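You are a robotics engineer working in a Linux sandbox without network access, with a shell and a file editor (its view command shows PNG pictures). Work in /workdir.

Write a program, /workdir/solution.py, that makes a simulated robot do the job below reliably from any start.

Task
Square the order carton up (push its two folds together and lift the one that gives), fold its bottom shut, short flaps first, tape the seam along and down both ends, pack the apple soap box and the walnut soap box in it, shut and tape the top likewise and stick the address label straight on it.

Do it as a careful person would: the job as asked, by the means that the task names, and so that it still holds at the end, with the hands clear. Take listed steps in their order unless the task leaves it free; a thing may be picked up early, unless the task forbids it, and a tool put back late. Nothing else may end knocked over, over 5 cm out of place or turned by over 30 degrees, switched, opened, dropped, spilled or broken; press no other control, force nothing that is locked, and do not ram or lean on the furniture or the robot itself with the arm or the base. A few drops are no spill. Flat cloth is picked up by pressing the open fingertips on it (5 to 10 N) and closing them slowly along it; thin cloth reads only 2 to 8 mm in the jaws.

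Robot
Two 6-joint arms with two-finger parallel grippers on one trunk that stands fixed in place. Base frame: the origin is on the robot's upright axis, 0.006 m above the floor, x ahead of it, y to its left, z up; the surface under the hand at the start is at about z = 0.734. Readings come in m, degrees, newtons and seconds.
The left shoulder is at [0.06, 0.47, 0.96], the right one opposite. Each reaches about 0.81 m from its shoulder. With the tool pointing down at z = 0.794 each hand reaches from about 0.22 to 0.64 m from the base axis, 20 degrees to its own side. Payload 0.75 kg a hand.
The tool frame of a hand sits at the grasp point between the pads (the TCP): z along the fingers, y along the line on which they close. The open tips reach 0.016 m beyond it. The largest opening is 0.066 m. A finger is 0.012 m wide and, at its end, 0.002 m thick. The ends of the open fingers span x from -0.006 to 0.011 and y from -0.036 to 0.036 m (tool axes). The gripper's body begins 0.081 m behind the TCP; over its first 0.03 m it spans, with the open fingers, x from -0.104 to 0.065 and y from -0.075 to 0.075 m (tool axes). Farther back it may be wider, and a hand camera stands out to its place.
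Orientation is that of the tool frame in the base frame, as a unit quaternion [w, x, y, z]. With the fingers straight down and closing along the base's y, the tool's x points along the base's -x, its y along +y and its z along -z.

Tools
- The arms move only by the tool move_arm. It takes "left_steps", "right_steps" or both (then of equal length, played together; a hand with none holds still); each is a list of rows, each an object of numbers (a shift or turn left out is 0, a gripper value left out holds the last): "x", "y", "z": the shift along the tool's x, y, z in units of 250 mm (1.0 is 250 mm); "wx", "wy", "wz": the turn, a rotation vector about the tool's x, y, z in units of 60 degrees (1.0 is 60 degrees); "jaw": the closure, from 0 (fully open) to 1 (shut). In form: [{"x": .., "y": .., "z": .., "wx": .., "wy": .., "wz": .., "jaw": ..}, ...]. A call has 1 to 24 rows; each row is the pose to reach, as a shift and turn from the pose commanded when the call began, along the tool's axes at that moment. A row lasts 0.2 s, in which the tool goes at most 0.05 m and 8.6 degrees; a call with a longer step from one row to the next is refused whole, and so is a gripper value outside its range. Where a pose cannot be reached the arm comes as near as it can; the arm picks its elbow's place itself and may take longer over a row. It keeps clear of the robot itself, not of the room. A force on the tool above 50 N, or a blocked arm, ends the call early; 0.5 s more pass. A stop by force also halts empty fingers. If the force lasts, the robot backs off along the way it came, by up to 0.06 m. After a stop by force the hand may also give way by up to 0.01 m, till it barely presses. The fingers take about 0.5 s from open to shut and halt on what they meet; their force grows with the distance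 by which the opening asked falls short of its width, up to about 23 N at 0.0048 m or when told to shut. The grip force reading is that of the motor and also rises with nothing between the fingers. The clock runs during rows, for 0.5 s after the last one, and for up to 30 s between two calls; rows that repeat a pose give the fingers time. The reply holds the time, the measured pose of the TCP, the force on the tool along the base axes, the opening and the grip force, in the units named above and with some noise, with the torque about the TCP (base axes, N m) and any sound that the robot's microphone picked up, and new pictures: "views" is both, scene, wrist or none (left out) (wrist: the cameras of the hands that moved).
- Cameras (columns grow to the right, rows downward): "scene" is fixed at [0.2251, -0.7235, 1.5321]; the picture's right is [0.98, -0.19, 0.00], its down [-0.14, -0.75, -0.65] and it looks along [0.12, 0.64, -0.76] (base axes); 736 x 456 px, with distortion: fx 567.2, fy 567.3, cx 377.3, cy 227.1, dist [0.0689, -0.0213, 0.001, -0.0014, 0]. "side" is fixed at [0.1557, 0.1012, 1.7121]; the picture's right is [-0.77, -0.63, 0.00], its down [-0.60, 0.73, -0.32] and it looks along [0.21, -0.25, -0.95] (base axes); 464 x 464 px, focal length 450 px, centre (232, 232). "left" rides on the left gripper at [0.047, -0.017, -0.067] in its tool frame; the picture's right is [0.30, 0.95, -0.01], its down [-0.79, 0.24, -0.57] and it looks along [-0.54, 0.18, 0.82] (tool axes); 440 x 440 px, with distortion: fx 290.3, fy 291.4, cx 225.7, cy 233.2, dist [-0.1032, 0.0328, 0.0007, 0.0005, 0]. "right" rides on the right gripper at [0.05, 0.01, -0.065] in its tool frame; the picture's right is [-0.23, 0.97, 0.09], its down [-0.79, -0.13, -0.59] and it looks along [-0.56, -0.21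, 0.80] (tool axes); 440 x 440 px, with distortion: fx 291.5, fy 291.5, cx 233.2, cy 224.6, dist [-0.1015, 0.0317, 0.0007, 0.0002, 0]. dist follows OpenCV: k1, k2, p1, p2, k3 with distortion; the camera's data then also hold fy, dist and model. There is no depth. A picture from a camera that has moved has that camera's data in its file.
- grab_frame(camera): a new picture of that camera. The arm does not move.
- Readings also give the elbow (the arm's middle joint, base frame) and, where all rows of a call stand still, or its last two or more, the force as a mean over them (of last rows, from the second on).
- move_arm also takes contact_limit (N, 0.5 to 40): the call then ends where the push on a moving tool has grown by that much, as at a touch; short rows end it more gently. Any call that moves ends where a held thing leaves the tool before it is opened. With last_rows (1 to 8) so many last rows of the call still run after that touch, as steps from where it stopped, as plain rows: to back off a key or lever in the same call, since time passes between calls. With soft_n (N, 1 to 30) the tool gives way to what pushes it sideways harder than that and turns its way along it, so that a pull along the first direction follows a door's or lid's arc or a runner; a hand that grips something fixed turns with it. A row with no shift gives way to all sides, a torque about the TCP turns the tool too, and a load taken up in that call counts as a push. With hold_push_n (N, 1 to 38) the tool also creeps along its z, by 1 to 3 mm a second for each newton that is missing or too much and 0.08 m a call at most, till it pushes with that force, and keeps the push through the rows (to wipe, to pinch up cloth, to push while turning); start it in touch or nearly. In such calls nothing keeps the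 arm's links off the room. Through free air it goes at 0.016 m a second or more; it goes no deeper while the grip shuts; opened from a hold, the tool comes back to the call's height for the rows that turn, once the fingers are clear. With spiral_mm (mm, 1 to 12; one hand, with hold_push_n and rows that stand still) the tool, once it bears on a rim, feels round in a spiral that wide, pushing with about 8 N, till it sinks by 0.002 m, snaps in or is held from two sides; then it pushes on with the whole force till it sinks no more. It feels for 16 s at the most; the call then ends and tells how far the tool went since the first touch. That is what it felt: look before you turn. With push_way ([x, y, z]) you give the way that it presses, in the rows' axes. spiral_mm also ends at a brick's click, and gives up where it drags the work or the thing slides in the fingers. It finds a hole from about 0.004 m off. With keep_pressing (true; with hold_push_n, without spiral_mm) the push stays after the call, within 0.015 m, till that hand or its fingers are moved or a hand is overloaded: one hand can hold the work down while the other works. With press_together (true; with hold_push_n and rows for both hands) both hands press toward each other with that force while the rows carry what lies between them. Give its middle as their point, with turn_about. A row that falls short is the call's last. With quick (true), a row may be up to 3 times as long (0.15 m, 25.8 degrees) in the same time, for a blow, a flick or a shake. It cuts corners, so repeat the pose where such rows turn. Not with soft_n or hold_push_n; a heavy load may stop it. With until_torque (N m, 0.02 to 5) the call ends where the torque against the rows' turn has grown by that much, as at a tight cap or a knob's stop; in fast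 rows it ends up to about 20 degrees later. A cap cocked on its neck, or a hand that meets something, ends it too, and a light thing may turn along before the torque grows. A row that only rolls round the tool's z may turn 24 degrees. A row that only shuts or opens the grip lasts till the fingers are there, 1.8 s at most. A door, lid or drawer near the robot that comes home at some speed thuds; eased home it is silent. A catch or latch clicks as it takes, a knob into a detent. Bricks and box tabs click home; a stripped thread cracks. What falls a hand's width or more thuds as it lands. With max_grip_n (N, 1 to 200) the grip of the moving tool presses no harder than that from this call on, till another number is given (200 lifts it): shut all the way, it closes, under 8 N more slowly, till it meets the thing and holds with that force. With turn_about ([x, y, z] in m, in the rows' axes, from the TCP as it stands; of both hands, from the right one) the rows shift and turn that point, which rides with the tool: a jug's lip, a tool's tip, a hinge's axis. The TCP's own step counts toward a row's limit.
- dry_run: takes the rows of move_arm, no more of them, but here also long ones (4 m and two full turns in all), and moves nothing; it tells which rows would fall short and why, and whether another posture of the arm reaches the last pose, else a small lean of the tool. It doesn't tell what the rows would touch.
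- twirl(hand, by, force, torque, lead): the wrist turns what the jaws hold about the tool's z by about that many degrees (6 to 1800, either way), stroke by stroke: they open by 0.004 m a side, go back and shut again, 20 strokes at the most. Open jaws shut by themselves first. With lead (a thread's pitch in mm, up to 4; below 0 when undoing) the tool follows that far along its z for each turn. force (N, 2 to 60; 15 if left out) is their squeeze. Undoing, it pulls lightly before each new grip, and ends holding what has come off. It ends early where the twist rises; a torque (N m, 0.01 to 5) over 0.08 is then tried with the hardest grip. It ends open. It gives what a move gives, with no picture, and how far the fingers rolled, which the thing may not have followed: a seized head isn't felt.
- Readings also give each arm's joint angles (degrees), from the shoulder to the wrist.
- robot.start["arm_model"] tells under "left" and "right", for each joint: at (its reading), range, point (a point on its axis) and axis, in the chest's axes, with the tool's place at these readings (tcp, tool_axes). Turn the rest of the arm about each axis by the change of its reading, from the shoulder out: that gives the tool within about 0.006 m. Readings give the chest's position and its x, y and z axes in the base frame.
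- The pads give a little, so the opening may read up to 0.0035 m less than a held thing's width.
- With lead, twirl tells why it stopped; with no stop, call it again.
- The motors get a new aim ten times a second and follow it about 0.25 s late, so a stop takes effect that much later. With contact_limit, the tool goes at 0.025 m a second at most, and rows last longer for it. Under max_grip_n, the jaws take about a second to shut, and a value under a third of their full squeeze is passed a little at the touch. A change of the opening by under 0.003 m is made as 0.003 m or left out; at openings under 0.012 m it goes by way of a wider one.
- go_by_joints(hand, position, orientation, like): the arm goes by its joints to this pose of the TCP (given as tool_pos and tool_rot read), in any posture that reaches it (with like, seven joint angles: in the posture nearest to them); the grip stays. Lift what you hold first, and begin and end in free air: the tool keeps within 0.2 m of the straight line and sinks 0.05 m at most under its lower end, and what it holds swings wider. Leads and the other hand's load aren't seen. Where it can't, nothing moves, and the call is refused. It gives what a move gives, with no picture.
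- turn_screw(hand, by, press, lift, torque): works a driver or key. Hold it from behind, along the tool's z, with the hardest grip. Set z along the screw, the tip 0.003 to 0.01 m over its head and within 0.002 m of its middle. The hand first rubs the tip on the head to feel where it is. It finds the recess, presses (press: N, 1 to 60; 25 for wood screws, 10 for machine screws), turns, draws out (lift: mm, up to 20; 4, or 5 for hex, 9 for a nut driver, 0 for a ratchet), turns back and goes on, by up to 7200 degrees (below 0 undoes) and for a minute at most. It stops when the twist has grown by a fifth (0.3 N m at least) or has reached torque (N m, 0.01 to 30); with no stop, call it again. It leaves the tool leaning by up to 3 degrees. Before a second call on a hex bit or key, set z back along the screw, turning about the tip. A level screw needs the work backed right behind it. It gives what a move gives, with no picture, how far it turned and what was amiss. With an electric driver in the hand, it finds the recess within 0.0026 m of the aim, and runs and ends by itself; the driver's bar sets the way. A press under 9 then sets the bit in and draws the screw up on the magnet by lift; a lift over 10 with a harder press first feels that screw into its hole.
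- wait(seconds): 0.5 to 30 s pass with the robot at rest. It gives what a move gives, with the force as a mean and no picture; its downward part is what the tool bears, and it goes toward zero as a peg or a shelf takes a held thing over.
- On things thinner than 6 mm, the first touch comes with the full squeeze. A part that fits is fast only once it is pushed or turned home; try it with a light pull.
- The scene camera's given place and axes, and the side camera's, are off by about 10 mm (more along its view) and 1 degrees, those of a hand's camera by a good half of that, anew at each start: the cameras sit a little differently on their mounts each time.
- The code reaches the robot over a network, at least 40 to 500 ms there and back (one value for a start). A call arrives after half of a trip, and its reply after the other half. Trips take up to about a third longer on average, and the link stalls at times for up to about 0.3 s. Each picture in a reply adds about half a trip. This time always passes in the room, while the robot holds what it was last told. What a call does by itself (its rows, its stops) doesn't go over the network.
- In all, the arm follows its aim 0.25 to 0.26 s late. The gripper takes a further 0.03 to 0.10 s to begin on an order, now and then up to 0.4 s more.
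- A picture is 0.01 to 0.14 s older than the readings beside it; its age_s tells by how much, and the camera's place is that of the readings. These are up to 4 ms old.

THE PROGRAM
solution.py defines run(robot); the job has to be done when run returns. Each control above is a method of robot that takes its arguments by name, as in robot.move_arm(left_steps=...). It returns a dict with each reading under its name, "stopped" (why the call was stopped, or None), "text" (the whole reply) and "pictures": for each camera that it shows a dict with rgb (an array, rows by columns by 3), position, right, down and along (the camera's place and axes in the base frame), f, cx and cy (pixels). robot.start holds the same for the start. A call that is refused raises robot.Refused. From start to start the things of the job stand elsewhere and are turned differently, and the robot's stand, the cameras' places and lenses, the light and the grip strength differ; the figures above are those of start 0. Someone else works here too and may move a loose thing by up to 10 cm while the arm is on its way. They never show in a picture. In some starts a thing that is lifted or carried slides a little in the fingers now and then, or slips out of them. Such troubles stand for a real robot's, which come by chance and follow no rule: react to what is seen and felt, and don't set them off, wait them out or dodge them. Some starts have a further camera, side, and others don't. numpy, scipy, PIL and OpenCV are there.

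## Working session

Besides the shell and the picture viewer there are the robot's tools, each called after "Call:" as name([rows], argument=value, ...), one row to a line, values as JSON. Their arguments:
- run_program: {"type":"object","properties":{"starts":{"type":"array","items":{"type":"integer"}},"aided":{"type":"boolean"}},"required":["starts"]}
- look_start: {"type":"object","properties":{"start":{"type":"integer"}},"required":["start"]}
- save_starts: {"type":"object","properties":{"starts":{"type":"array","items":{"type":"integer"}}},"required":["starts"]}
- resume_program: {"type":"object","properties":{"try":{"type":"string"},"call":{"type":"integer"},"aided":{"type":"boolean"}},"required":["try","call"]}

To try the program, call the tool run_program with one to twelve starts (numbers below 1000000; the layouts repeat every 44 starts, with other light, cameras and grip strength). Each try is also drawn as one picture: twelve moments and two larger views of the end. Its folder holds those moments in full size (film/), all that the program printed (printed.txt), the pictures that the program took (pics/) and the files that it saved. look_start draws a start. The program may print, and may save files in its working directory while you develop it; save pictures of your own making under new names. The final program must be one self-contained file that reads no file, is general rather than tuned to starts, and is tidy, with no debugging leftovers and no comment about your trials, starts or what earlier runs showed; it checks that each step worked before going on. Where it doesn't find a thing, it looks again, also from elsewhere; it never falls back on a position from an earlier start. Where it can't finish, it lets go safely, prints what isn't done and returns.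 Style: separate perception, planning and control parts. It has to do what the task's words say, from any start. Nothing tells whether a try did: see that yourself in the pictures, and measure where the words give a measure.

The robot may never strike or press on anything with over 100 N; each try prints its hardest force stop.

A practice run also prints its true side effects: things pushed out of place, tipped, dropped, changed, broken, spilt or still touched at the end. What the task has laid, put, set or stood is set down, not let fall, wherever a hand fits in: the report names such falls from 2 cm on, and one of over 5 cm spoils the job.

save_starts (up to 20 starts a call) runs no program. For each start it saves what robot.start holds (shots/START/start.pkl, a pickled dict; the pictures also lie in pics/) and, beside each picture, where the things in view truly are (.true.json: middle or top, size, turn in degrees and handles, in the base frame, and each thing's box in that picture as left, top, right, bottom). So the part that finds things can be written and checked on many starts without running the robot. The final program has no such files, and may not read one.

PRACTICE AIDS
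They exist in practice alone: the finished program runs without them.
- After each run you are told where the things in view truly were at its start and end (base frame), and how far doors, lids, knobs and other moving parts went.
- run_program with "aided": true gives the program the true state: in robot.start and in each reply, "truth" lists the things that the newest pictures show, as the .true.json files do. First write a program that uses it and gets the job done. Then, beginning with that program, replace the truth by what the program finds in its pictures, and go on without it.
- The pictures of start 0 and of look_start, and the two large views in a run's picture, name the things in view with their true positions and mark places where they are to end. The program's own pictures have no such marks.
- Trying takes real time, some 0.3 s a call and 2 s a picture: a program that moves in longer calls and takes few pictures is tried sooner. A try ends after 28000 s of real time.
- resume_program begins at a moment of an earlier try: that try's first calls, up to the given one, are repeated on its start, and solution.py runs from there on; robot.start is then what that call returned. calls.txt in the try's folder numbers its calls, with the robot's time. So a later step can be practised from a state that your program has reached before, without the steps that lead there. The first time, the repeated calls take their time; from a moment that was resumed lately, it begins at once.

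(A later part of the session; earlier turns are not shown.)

```bash
cd /workdir && wc -l src/*.py && cat build.sh
```

```text
   177 src/10_geometry.py
   104 src/20_robot.py
   225 src/30_vision.py
   207 src/40_things.py
   255 src/50_perception.py
   254 src/60_planning.py
   119 src/65_skills.py
   256 src/66_skills2.py
   159 src/68_places.py
   179 src/70_control.py
   231 src/80_job.py
   337 src/85_steps.py
    21 src/90_run.py
  2524 total
#!/bin/bash
# build.sh final | build.sh [LAST step count] [RESUME ck path] [experiment file]
cd /workdir
if [ "$1" = final ]; then cat src/*.py | grep -v '#D$' > solution.py; else
cat src/*.py dev/harness.py dev/why.py > solution.py
echo "LAST = ${1:-99}; RESUME = '/workdir/${2}'" >> solution.py
[ -n "$3" ] && cat "$3" >> solution.py
[ -n "$2" ] && python -c "
import pickle,sys
exec(open('/workdir/solution.py').read())
for f in sorted(glob.glob(RESUME.replace('@','*'))): n,k,j=pickle.load(open(f,'rb')); print(f.split('/')[-2],'resume at call',n,'step',k,'clock',j.arms.reading['clock'])"
fi
python -m py_compile solution.py && wc -l solution.py
```

```bash
cd /workdir && cat src/60_planning.py src/65_skills.py
```

```text
# ======================================================================================
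# Planning: motions, the choice among them, and ways through free air
# ======================================================================================

JOINT_COST = np.array([1.0, 1.0, 1.0, 0.6, 0.7, 0.6])
ROOM_WALLS = Boxes.spanning((0.82, 1, -1.2, 1, 0.5, 2), (-0.5, 1, 0.6, 0.8, 0.5, 2))


def headroom(q):
    """How many degrees the joints are from their limits and the arm from full stretch."""
    room = np.minimum((q - LIMITS[:, 0]).min(-1), (LIMITS[:, 1] - q).min(-1))
    return np.nan_to_num(np.minimum(np.degrees(room), np.degrees(q[..., 2]) - 24), nan=-99)


class Motion:
    """What one hand or both are to do, as a series of keys in one or more phases.

    A key holds, for each hand, its pose T, its opening and the force with which it pushes; the pace at which the key
    is approached (step and turn for a row, least number of rows); and work, the thing that is handled, as boxes.
    """

    def __init__(self, hands, T, gap, work=Boxes(), force=0.0, cost=0.0):
        self.hands = (hands,) if isinstance(hands, str) else tuple(hands)
        self.keys, self.phase, self.cost, self.breadth = [], 0, cost, 0.0
        self.q, self.make, self.choice, self.grip, self.load, self.around = None, None, None, None, {}, Boxes()
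        self.to(T, gap, force, work)

    def to(self, T=None, gap=None, force=None, work=None, step=0.02, turn=6, rows=1, carry=False):
        """Go on to a further key; what is left out stays as it was. With carry, the work moves with the first hand."""
        count, last = len(self.hands), self.keys[-1] if self.keys else None
        T = last.T if T is None else np.reshape(T, (count, 4, 4))
        gap = last.gap if gap is None else np.broadcast_to(gap, count)
        force = last.force if force is None else np.broadcast_to(force, (count, 3))
        work = last.work if work is None else work
        way = steps(last.T, T, 0.04, 20) if last else [T]
        for part, poses in zip(np.arange(1, len(way) + 1) / len(way), way):
            self.keys.append(SimpleNamespace(
                T=poses, gap=gap, force=force if part == 1 else last.force + part * (force - last.force), phase=self.phase,
                work=work.at(poses[0] @ inverse(last.T[0])) if carry else work, step=step, turn=turn, rows=rows))
        return self

    def by(self, shift, **how):
        return self.to(shifted(self.keys[-1].T, shift), **how)

    def then(self):
        """Begin the next phase."""
        self.phase += 1
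        return self

    def end_of(self, phase):
        """A motion that goes straight to where this phase ends."""
        other = copy.copy(self)
        other.keys = [key for key in self.keys if key.phase == phase][-1:]
        return other

    def series(self, name):
        return np.array([getattr(key, name) for key in self.keys])

    def gaps(self):
        """The openings, which are no narrower than what is held."""
        return np.maximum(self.series("gap"), self.breadth)

    def work(self):
        return Boxes(np.array([key.work.T for key in self.keys]), self.keys[0].work.half)


def alternatives(make, *things, **choices):
    """The motions that make gives for these things, for every combination of the choices."""
    for values in product(*choices.values()):
        choice = dict(zip(choices, values))
        motion = make(*things, **choice)
        if motion:
            motion.make, motion.choice = make, choice
            yield motion


def only(choice):
    """A choice that has been made, in the form of choices."""
    return {name: [value] for name, value in choice.items()}


def path_over(nodes, free):
    """A free path from the first posture to the second by way of the others, whose links are checked only when needed."""
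    def line(i, j):
        return np.linspace(nodes[i], nodes[j], int(np.degrees(np.linalg.norm(nodes[j] - nodes[i])) / 3) + 2)

    @lru_cache(None)
    def linked(i, j):
        return free(line(i, j)).all()

    cost = (((nodes[:, None] - nodes) * JOINT_COST) ** 2).sum(2) + 0.01
    for _ in range(150):
        onward, way = shortest_path(cost, "D", indices=1, return_predecessors=True)[1], [0]
        if onward[0] < 0:
            break
        while way[-1] != 1 and linked(way[-1], onward[way[-1]]):
            way.append(onward[way[-1]])
        if way[-1] == 1:
            path, i = [nodes[:1]], 0
            while i != 1:
                j = next(j for j in way[::-1] if linked(i, j))
                path, i = path + [line(i, j)[1:]], j
            return np.vstack(path)
        cost[way[-1], onward[way[-1]]] = cost[onward[way[-1]], way[-1]] = np.inf
    return None


class Planner:
    """Chooses among motions, and finds ways to them, that keep the arms clear of the room, the things and each other."""

    def __init__(self, arms, things):
        self.arms, self.things = arms, things
        self.random = np.random.default_rng(0)
        self.table_edge = None

    def on_table(self, points):
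        """How far all the points lie inside the table's edge."""
        return apply(inverse(self.table_edge), points)[..., 0].min()

    def furniture(self, without=()):
        return sum((thing.solids() for name, thing in self.things.items() if name not in without), STAND + ROOM_WALLS)

    def obstacles(self, moving, without=()):
        table = Boxes.spanning((0, 1, -1.2, 1, 0.5, self.things["carton"].table))
        return sum((self.arms.boxes(hand) for hand in HANDS if hand not in (*moving, *without)), self.furniture(without) + table)

    def postures(self, motion):
        """Choose how each wrist is bent. Gives the cost of that, which is infinite where the arm can't follow."""
        T, total = motion.series("T"), 0.0
        motion.q = []
        for k, hand in enumerate(motion.hands):
            both = [self.arms.models[hand].backward(T[:, k], flipped) for flipped in (False, True)]
            costs = [np.inf, np.inf]
            for flipped, q in enumerate(both):
                room, jump = headroom(q).min(), abs(np.diff(q, axis=0)).max(initial=0)
                if room > 3 and jump < 0.9:
                    travel = np.linalg.norm((q[0] - self.arms.goal[hand]) * JOINT_COST)
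                    costs[flipped] = 0.05 * max(15 - room, 0) + max(jump - 0.5, 0) + 0.15 * travel
            flipped = int(costs[1] < costs[0])
            motion.q.append(both[flipped])
            total += min(costs)
        return total

    def tightness(self, motion, obstacles, furniture, margin):
        """The cost of the narrow places on a motion, which is infinite where it would hit something."""
        gaps, count = motion.gaps(), len(motion.hands)
        work, load = motion.work(), {**self.arms.load, **motion.load}
        whole, bodies = ([self.arms.models[hand].boxes(motion.q[k], gaps[:, k], tips, load[hand] if tips or not len(work.half) else Boxes())
                          for k, hand in enumerate(motion.hands)] for tips in (True, False))
        room = min(min(bodies[k].clearance(obstacles).min(), whole[k].clearance(furniture + motion.around).min()) for k in range(count))
        if count == 2 and room > margin:
            room = min(room, whole[0].clearance(whole[1]).min() - 0.005)
        if room < margin:
            return np.inf
        near = min(body.clearance(work, 0.02).min() for body in bodies)
        swept = work.clearance(furniture, 0.03)
        if near < 0 or swept.min() < min(0.008, swept[0] - 0.002):
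            return np.inf
        return 40 * max(margin + 0.025 - room, 0) + 60 * max(0.012 - near, 0) + 40 * (0.03 - swept.min())

    def feasible(self, motions, without=(), margin=0.005, only_better=False):
        """The motions that can be done, with their costs completed; the things named don't count as obstacles."""
        obstacles = {hands: self.obstacles(hands, without) for hands in (HANDS[:1], HANDS[1:], HANDS)}
        furniture, best = self.furniture(without), np.inf
        for motion in sorted(motions, key=lambda motion: motion.cost):
            if motion.cost < best:
                motion.cost += self.postures(motion)
            if motion.cost < best:
                motion.cost += self.tightness(motion, obstacles[motion.hands], furniture, margin)
            if motion.cost < best:
                best = motion.cost if only_better else best
                yield motion

    def options(self, name, thing, make, **choices):
        """The alternatives of a motion. Where each hand has its styles, only the best of either hand are paired."""
        if "styles" not in choices:
            yield from alternatives(make, thing, **choices)
            return
        styles = choices.pop("styles")
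        for values in product(*choices.values()):
            choice, best = {key: [value] for key, value in zip(choices, values)}, []
            for hand in HANDS:
                alone = alternatives(make, thing, styles=[{hand: style} for style in styles] * all(best), **choice)
                best.append([motion.choice["styles"] for motion in sorted(self.feasible(alone, (name, *HANDS)), key=lambda m: m.cost)[:4]])
            yield from alternatives(make, thing, styles=[{**left, **right} for left, right in product(*best)], **choice)

    def best(self, motions, without=(), margin=0.005):
        return min(self.feasible(motions, without, margin, only_better=True), key=lambda motion: motion.cost, default=None)

    def choose(self, purpose, motions, without=(), margin=0.005):
        motion = self.best(motions, without, margin)
        if not motion:
            raise Trouble("no way to " + purpose)
        return motion

    def swept(self, motion, work=True):
        """The space that arms and work take up, key by key."""
        arms = zip(motion.hands, motion.q, motion.gaps().T)
        return sum((self.arms.models[hand].boxes(q, gap, load=motion.load.get(hand, Boxes())) for hand, q, gap in arms),
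                   motion.work() if work else Boxes())

    def given(self, **things):
        """A planner for which these things are there, or are so."""
        other = copy.copy(self)
        other.things = dict(self.things, **things)
        return other

    def keeping_clear(self, zone):
        """A planner that also avoids a swept space."""
        boxes = Boxes(zone.T.reshape(-1, 4, 4), np.tile(zone.half, (len(zone.T), 1)))
        return self.given(zone=Thing(0, 0, 0, 0).changed(local_solids=boxes))

    def route(self, hand, goal, gap):
        """A path in joint space: straight if that is free, else over a random road map, with less margin if need be."""
        model, obstacles = self.arms.models[hand], self.obstacles([hand])
        ends = np.array([self.arms.goal[hand], goal])

        def room(q):
            return model.boxes(q, gap, load=self.arms.load[hand]).clearance(obstacles)

        def free(q):
            away = np.linalg.norm((q[:, None] - ends) * JOINT_COST, axis=2)
            return room(q) >= np.minimum(margin, (room_at_ends - 0.003 + margin * away).min(1))

        room_at_ends = room(ends)
        for count, margin in ((0, 0.035), (200, 0.035), (500, 0.025), (800, 0.015)):
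            along = np.clip(self.random.uniform(-0.5, 1.5, (count, 1)) + self.random.normal(0, 0.2, (count, 6)), 0, 1)
            aside = self.random.normal([0, -0.6, -0.1, 0, 0, 0], [0.5, 0.3, 0.35, 0.4, 0.5, 0.3], (count, 6)) * (0.8 + count / 700)
            lifts = pose(self.random.normal(UP, 0.5, (count // 6, 3)) * self.random.uniform(0.02, 0.3, (count // 6, 1)))
            nodes = np.vstack([ends[0] + (goal - ends[0]) * along + self.random.uniform(0, 1, (count, 1)) * aside,
                               *(model.backward(lifts @ model.forward(q), q[4] < -model.offsets[4]) for q in ends)])
            nodes = np.vstack([ends, nodes[headroom(nodes) > 4]])
            path = path_over(nodes[free(nodes)], free)
            if path is not None:
                return path
        raise Trouble(f"no free way for the {hand} arm")

    def retreat(self, hand):
        """A short, straight motion that gains the hand as much room as it can."""
        T, model = self.arms.target(hand), self.arms.models[hand]
        ways = unit([-T[:3, 2], *product((-1, 0, 1), (-1, 0, 1), (0.2, 1, 3))])
        q = model.backward(shifted(T, np.multiply.outer((0.01, 0.03, 0.06), ways)), self.arms.flipped(hand))
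        room = model.boxes(np.nan_to_num(q), self.arms.opening(hand), load=self.arms.load[hand]).clearance(self.obstacles([hand]))
        gains = np.where(headroom(q) > 0, room, -1).sum(0) + 0.005 * ways[:, 2]
        return self.arms.here(hand).by(0.06 * ways[gains.argmax()], step=0.008)

    def viewpoints(self, hand, mount, target, distances, slant=0.5, count=150, way=-UP):
        """Poses from which the hand's camera looks at the target, past its fingers and roughly this way."""
        for _ in range(count):
            sight = unit(self.random.normal(0, slant, 3) * [1, 1, 0] + way)
            camera = pose(target - sight * self.random.uniform(*distances), axes(sight, heading(self.random.uniform(0, 360))))
            yield Motion(hand, camera @ pose(R=spin(0, -0.15)) @ inverse(mount), self.arms.gap[hand], cost=0.6 * np.linalg.norm(sight - way) / slant)


# ======================================================================================
# Planning: the motions of the job
# ======================================================================================

def tool_at(point, R, aside=0.0):
    """The tool's pose when the point lies at its fingertips, so far aside along its y."""
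    return pose(point - R @ [0, aside, TIP], R)


def leaning(toward, degrees):
    """The direction of fingers that point down while the hand leans this way."""
    return -UP * cos(degrees) - toward * sin(degrees)


def backed(T, distance):
    return T @ pose(-distance * UP)


def moving(thing, hand, side, lean, goal, height, tilt=0, turn=0, along=0.0):
    """The fingers take a soap box, or the tape gun's handle, across its width, so far along from the usual place.

    The hand leans toward its shoulder; it may also tilt across, and stand turned against the thing, which then gives way.
    Phases: down to it; over to the goal; up again.
    """
    ahead, across = (axis * np.sign(axis @ (Arm(hand).shoulder - thing.place)) for axis in thing.T[:3, :2].T)
    spot = apply(thing.T, thing.hold) + along * ahead
    grasp, twisted = tool_at(spot, axes(leaning(ahead, lean) - across * sin(tilt), side * across)), about(spot, UP, turn)
    there, pull = goal.T @ inverse(thing.T) @ grasp, thing.drag * unit(goal.place - thing.place + 1e-9)
    cost = goal.cost + 0.005 * abs(lean) + 0.05 * (abs(tilt) + abs(turn)) + 15 * abs(along) + 15 * height
    motion = Motion(hand, shifted(twisted @ grasp, 0.05 * UP), thing.gap, thing.solids(), cost=cost)
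    motion.breadth = thing.breadth
    motion.to(twisted @ grasp, work=thing.solids().at(twisted), step=0.012).then().by(height * UP, gap=0, force=pull, step=0.012, carry=True)
    motion.to(shifted(there, height * UP), step=0.008 if thing.drag else 0.02, carry=True).to(there, force=0, step=0.008, carry=True)
    return motion.then().by(0.05 * UP, gap=thing.gap)


MOVING_GUN = dict(make=moving, hand=["right"], side=(1, -1), lean=(0, 15, 30, -15), tilt=(0, -10), height=[0.002])
MOVING_SOAP_PLAINLY = dict(make=moving, hand=["left"], side=(1, -1), lean=(0, 20, 35), height=[0.008])
MOVING_SOAP = dict(MOVING_SOAP_PLAINLY, hand=HANDS, lean=(0, 20, 35, 50, -25), tilt=(0, 10, -10, -20), turn=(0, 15, -15), along=(0, 0.022, -0.022))


def nudging(thing, hand, way, far, lean, roll):
    """Two fingertips push a soap box or the flat carton along the table by one of its sides. Phases: down; push; off."""
    ahead = heading(thing.yaw + way)
    side = apply(thing.T, thing.hold) - (thing.size[way % 180 // 90] / 2 + 0.01 - 0.012 * sin(lean)) * ahead
    touch = tool_at(side + 0.007 * abs(sin(lean)) * UP, axes(leaning(-ahead, lean), roll * np.cross(ahead, UP)))
    motion = Motion(hand, shifted(touch, 0.05 * UP - 0.01 * ahead), min(thing.size[1] - 0.024, OPEN), thing.solids(), cost=0.01 * abs(lean))
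    motion.by(-0.05 * UP, step=0.012).then().to(touch).by(far * ahead, force=1.2 * ahead, step=0.008, carry=True)
    return motion.then().by(-0.01 * ahead, force=0).by(0.05 * UP)


NUDGING = dict(make=nudging, hand=HANDS, lean=(20, 0, 38, -20), roll=(1, -1))


def sliding(carton, along, lean, roll, goal):
    """A pad of each hand takes a fold of the flat carton, and they slide it to the goal. Phases: down; slide; off."""
    outward = np.outer([-1, 1], carton.T[:3, 0])
    folds = apply(carton.T, [(-LENGTH / 2, along, 0.003), (LENGTH / 2 + WIDTH, along, 0.005)])
    touch = [tool_at(fold, axes(leaning(out, degrees), side * out), side * OPEN / 2)
             for fold, out, degrees, side in zip(folds, outward, (lean, 15), (roll, -1))]
    motion = Motion(HANDS, shifted(touch, 0.008 * outward + 0.05 * UP), OPEN, carton.solids(), cost=4 * abs(along) + 0.01 * lean)
    motion.by(-0.05 * UP, step=0.01).then().to(touch, force=-5 * outward, rows=5)
    motion.to(goal.T @ inverse(carton.T) @ touch, step=0.008, turn=2, carry=True)
    return motion.then().by(0.008 * outward, force=0, rows=3).by(0.05 * UP)


SLIDING_CHOICES = dict(along=(0, 0.04, -0.04, 0.1, -0.1), lean=(12, 28, 44), roll=(1, -1))


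def squaring(carton, along, lean, swing, roll, raised=0.0):
    """The left fingertips stop the one fold while a pad of the right hand pushes the other toward it and lifts it.

    The pad pushes on the cut edge of the upper wall, where the flat carton gives. When the walls stand upright, the other
    finger bears on top, so that the table holds the carton and the left hand can make way, and draws them far over:
    they spring back to about square. Phases: down beside the folds; push and lift a little; on to the end; ease off and go.
    """
    u, v = carton.T[:3, :2].T
    out, upright, widest = rotation(UP, swing) @ -u, 91, max(lean, 44 + 0.2 * swing)

    def key(corner, hard=1.0, clear=0.0, above=0.0, away=0 * UP, on_top=None):
        wider = np.interp(corner, (45, 85), (0, widest - lean))  # the left hand leans out, and moves in to gain room for it
        now = carton.moved((0.003 * wider - 0.005) * u).changed(corner=corner)
        stop = now.place + along * v - (LENGTH / 2 + 0.003) * u + (0.001 + above) * UP + away
        fold = now.place + along * v + (LENGTH / 2 + WIDTH * cos(corner) + clear) * u + (CARD + WIDTH * sin(corner) + above) * UP
        if on_top:
            tilt, gap = on_top
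            right = tool_at(fold + CARD * UP - 0.052 * u, axes(leaning(u, tilt), -u), gap / 2)
            push, lift = (np.interp(corner, (upright, 100, 110, 135), newtons) for newtons in ((2, 0.5, 0, -0.5), (-15, -13, -8, -6)))
        else:
            gap = np.interp(corner, (40, 80), (OPEN, 0.054))
            right = tool_at(fold + (0.0004 + raised) * UP, axes(leaning(u, 20), -u), -gap / 2)
            push = np.interp(corner + 2 * carton.corner, (14, 24, 34, 64), (16, 8, 5, 3))
            lift = np.interp(corner, (20, 30, 60), (2, 1, -0.5))
        down = np.interp(corner, (10, 30, 50), (8, 4, 0)) * (not above)
        return dict(T=[tool_at(stop, axes(leaning(out, lean + wider), roll * out)), right], gap=(0, gap), work=now.solids(),
                    force=[(0.6 * hard * push * u - down * UP) * (not away.any()), hard * (lift * UP - push * u)])

    motion = Motion(HANDS, **key(carton.corner, 0, 0.015, 0.05), cost=10 * abs(along) + 0.03 * abs(lean - 39) + 0.015 * swing)
    motion.to(**key(carton.corner, 0, 0.015, away=0.004 * UP), step=0.01).then().to(**key(carton.corner, 0, 0.015), rows=3)
    motion.to(**key(carton.corner, 0.25), rows=6).to(**key(carton.corner), rows=7)
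    for corner in (5, 10, 20, 30, 40):
        motion.to(**key(max(corner, carton.corner)), step=0.005)
    motion.then()
    for corner in np.linspace(max(50, carton.corner), upright, 4):
        motion.to(**key(corner), step=0.008, turn=3)
    motion.to(**key(upright, 0.6, on_top=(4, 0.054)), rows=5).to(**key(upright, on_top=(4, OPEN)), rows=3)
    for away, step in ((0.012 * (UP - u), 0.004), (0.16 * UP - 0.09 * u, 0.03)):
        motion.to(**key(upright, away=away, on_top=(0, OPEN)), step=step)
    for corner in np.linspace(upright, 138, 6):
        motion.to(**key(corner, away=away, on_top=(0, OPEN)), step=0.007)
    motion.then()
    for part in np.linspace(0.8, 0, 5):
        motion.to(**key(80 + 55 * part, 0.1 + 0.7 * part, away=away, on_top=(0, OPEN)), step=0.012)
    return motion.by([0 * UP, 0.06 * UP], force=0)


SQUARING_CHOICES = dict(along=(0, -0.03, 0.03), lean=(37, 30, 45), swing=(0, 20), roll=(1, -1))
```

```bash
cd /workdir && cat src/68_places.py
```

```text
# ======================================================================================
# Planning: where things are to be
# ======================================================================================

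LOOSE = ("gun", *Soap.tints)
WORK_AREA = Boxes.spanning((0.2, 0.54, -0.27, 0.15, 0, 0.19), (0.2, 0.48, -0.38, 0.23, 0, 0.04))


def room_from(thing, zones):
    return min(thing.solids().clearance(zone, 0.07).min() for zone in zones)


def squaring_plan(planner, carton):
    """The motions that slide the flat carton to a good place, if need be, and square it up, given that the loose things
    are out of the way. Where one slide doesn't do, it is just a slide or a pull to a better place."""
    loose = ("carton", *LOOSE)
    needs = Boxes.spanning((-0.2, -0.11, -0.08, 0.03, 0, 0.1), (0.26, 0.35, -0.04, 0.04, 0, 0.15), (-0.13, 0.26, -0.13, 0.13, 0, 0.15))
    goals = [carton.moved(by, np.clip(-85 - carton.yaw, -20, 20)) for by in product(spread(0.15, 0.025), repeat=2) if np.hypot(*by) > 0.02]
    T, furniture = np.array([goal.T for goal in goals]), planner.furniture(loose)
    costs = sum(weight * (0.02 - needs[k:k + 1].at(T).clearance(furniture, 0.02)) for k, weight in enumerate((15, 40, 60)))
    costs += 25 * np.maximum(np.linalg.norm((T @ [-LENGTH / 2, 0, 0, 1])[:, :2] - Arm("left").shoulder[:2], axis=1) - 0.6, 0)
    costs += [3 * apart(goal, carton) + 200 * max(0.07 - planner.on_table(goal.walls()[:, :3, 3]), 0) for goal in goals]
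    plans, slides = [], []
    for goal in [carton] + [goals[k] for k in np.argsort(costs)[:30]]:
        motions = [] if goal is carton else [planner.best(alternatives(sliding, carton, goal=[goal], **SLIDING_CHOICES), loose)]
        if all(motions):
            slides += motions
            motions += [planner.best(alternatives(squaring, goal.moved(off * Y), **SQUARING_CHOICES), loose) for off in (-0.004, 0.012)]
        if all(motions):
            plans.append((motions[-2].cost + motions[-1].cost + 1.6 * len(motions), motions))
            if len(plans) == 3 or motions[-2].cost + motions[-1].cost < 6.4:
                break
    if plans:
        return min(plans, key=lambda plan: plan[0])[1]
    return slides[:1] or [planner.choose("get at the carton", planner.options("carton", carton, way=[270], far=[0.05], **NUDGING), loose)]


def well_placed(planner, name, thing, zones, margin):
    """Is a loose thing clear of the zones and the work area, and can it be taken from there when it is needed?"""
    area = WORK_AREA.at(pose([thing.table * UP]))
    taking = planner.options(name, thing, **(dict(TAKING_GUN, lean=[42]) if name == "gun" else TAKING_SOAP))
    return room_from(thing, (area, *zones)) > margin and bool(planner.keeping_clear(area[:1]).best(taking, (name, "carton", *HANDS), margin))


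def free_places(planner, name):
    """Places on the table for a loose thing, the nearest first."""
    thing, furniture = planner.things[name], planner.furniture([name])
    if name == "gun":
        places = [thing.moved(by, turn) for *by, turn in product(spread(0.12, 0.02), np.arange(-0.16, 0.03, 0.02), spread(30, 15))]
    else:
        places = [thing.changed(x=x, y=y, yaw=thing.yaw + turn)
                  for x, y, turn in product(np.arange(0.28, 0.58, 0.04), np.arange(0.07, 0.4, 0.04), spread(90, 45))]
    for place in sorted(places, key=partial(apart, thing)):
        if room_from(place, [furniture]) > 0.025 and planner.on_table(apply(place.T, place.hold)) > 0.055:
            yield place.changed(cost=2 * apart(thing, place))


def close_to(thing):
    places = [thing.moved(by, turn) for *by, turn in product(spread(0.015, 0.015), spread(0.015, 0.015), spread(10, 10))]
    return [place.changed(cost=30 * apart(thing, place)) for place in places]


def moving_plan(planner, name, goals):
    """A motion that brings a loose thing to one of the goals, if there is one. The tape gun stays on the table."""
    thing, goals, skill = planner.things[name], list(goals), MOVING_GUN if name == "gun" else MOVING_SOAP
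    for hand in skill["hand"]:
        grasps = planner.feasible(planner.options(name, thing, **dict(skill, hand=[hand], goal=[thing])), (name, *HANDS))
        for grasp in sorted(grasps, key=lambda grasp: grasp.cost)[:6]:
            choices = dict(only(grasp.choice), goal=goals, height=skill["height"] + [0.045, 0.09] * (name != "gun"))
            motion = planner.best(alternatives(moving, thing, **choices), (name, *HANDS))
            if motion:
                return motion
    return None


def tidying_plans(planner, zones):
    """Gives names of loose things that are not well placed, with motions, or None, that would help: first those that
    bring them to a good place, then those that bring or push them to where the left hand has room to take them."""
    def in_the_open(soap):
        grasps = planner.options(name, soap, goal=[soap], **MOVING_SOAP_PLAINLY)
        return planner.on_table(soap.place) > 0.05 and planner.best(grasps, (name, *HANDS), 0.012)

    astray = [name for name, thing in planner.things.items() if name in LOOSE and not well_placed(planner, name, thing, zones, 0.01)]
    soaps = {name: planner.things[name] for name in astray if name != "gun"}
    for name in sorted(astray, key=lambda name: -planner.things[name].y):
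        good = (place for place in free_places(planner, name) if well_placed(planner, name, place, zones, 0.024))
        yield name, moving_plan(planner, name, islice(good, 0, 48, 3))
    for name, soap in soaps.items():
        nearer = (place for place in free_places(planner, name) if (place.place - soap.place) @ heading(140) > 0.05)
        yield name, moving_plan(planner, name, islice(filter(in_the_open, nearer), 16))
    for (name, soap), far, way in product(soaps.items(), (0.03, 0.05, 0.08), (0, 90, 180, 270)):
        if in_the_open(soap.moved(far * heading(soap.yaw + way))):
            yield name, planner.best(planner.options(name, soap, way=[way], far=[far], **NUDGING), (name, *HANDS))


def flipped(carton):
    return Carton(carton.x, carton.y, carton.yaw, carton.table).changed(below=90.0, corner=180 - carton.corner)


def flipping_in_place(carton, **how):
    return handling(carton, goal=flipped(carton), **how)


class Station:
    """A place for the carton at which certain motions can be done. It lies round about x, y and the seam's azimuth."""

    def __init__(self, x, y, azimuth, *skills):
        self.usual, self.skills = np.array([x, y, azimuth]), skills

    def cost(self, planner, carton, skills=None):
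        planner, total = planner.given(carton=carton), 0.0
        for skill in skills or self.skills:
            name = "feeder" if skill is TAKING_LABEL else "carton"
            motion = planner.best(planner.options(name, planner.things[name], **skill), (name, *HANDS))
            if not motion:
                return np.inf
            total += motion.cost
        return total

    def find(self, planner, carton, after, way):
        """The best place to which the carton can be brought this way, or else one part of the way to it; after is its
        shape from then on."""
        offsets = np.array(list(product(spread(0.1, 0.025), spread(0.075, 0.025), spread(16, 8))))
        now, furniture = np.r_[carton.middle[:2, 3], azimuth(seam_of(carton)[1])], planner.furniture(["carton"])

        def goal(k, part=1.0):
            return after.changed(**dict(zip(("x", "y", "yaw"), now + part * (self.usual + offsets[k] - now))))

        @lru_cache(None)
        def roughly(k):
            there = goal(k)
            room, inside = there.solids().clearance(furniture, 0.05), planner.on_table(there.walls()[:, :3, 3])
            aside = np.cross(heading((there.yaw + now[2]) / 2), there.place - carton.place) @ UP * (after is carton)
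            cost = np.linalg.norm(offsets[k] / (0.06, 0.04, 14)) + 30 * (0.05 - room) + 60 * max(0.025 - inside, 0) + 30 * abs(aside)
            return np.inf if room < 0.012 or inside < -0.025 else cost

        @lru_cache(None)
        def closely(k):
            cost = roughly(k) + (roughly(k) < np.inf and 0.5 * self.cost(planner, goal(k)))
            os.environ.get("WHY") and D("  station", goal(k).place[:2], goal(k).yaw, cost, WHYST(self, planner, carton, goal(k), way))  #D
            return cost

        for part in (1.0, 0.6, 0.3, 0.0):
            places = (k for k in sorted(range(len(offsets)), key=roughly)[:60] if closely(k) < np.inf)
            costs = ((closely(k) + 0.5 * self.cost(planner, carton, [dict(way, goal=[goal(k, part)])]), k) for k in places)
            found = list(islice((entry for entry in costs if entry[0] < np.inf), 3))
            if found:
                return goal(min(found)[1], part)
        raise Trouble("no place to work on the carton")


FOLDING_STATION = Station(0.39, -0.05, 112, FOLDING[SHORT])
TAPING_STATION = Station(0.42, -0.095, 138, dict(TAPING, held=[HeldGun(49)], first=[90], last=[28]), HOLDING_ASTRIDE, HOLDING_ASIDE)
SHUTTING_STATION = Station(*TAPING_STATION.usual, *TAPING_STATION.skills, *(FOLDING[flap,] for flap in LONG))
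FLIPPING_STATION = Station(0.39, -0.055, 100, dict(LIFTING, make=flipping_in_place, turn=(180, -180)))
PACKING_STATION = Station(0.37, -0.02, 108, *(dict(PACKING, hand=["left"], slot=[slot]) for slot in (-1, 1)))
LABEL_STATION = Station(0.38, -0.13, 140, TAKING_LABEL, *(dict(LAYING_LABEL, grip=[label_grip(-50, roll)]) for roll in (1, -1)))
```

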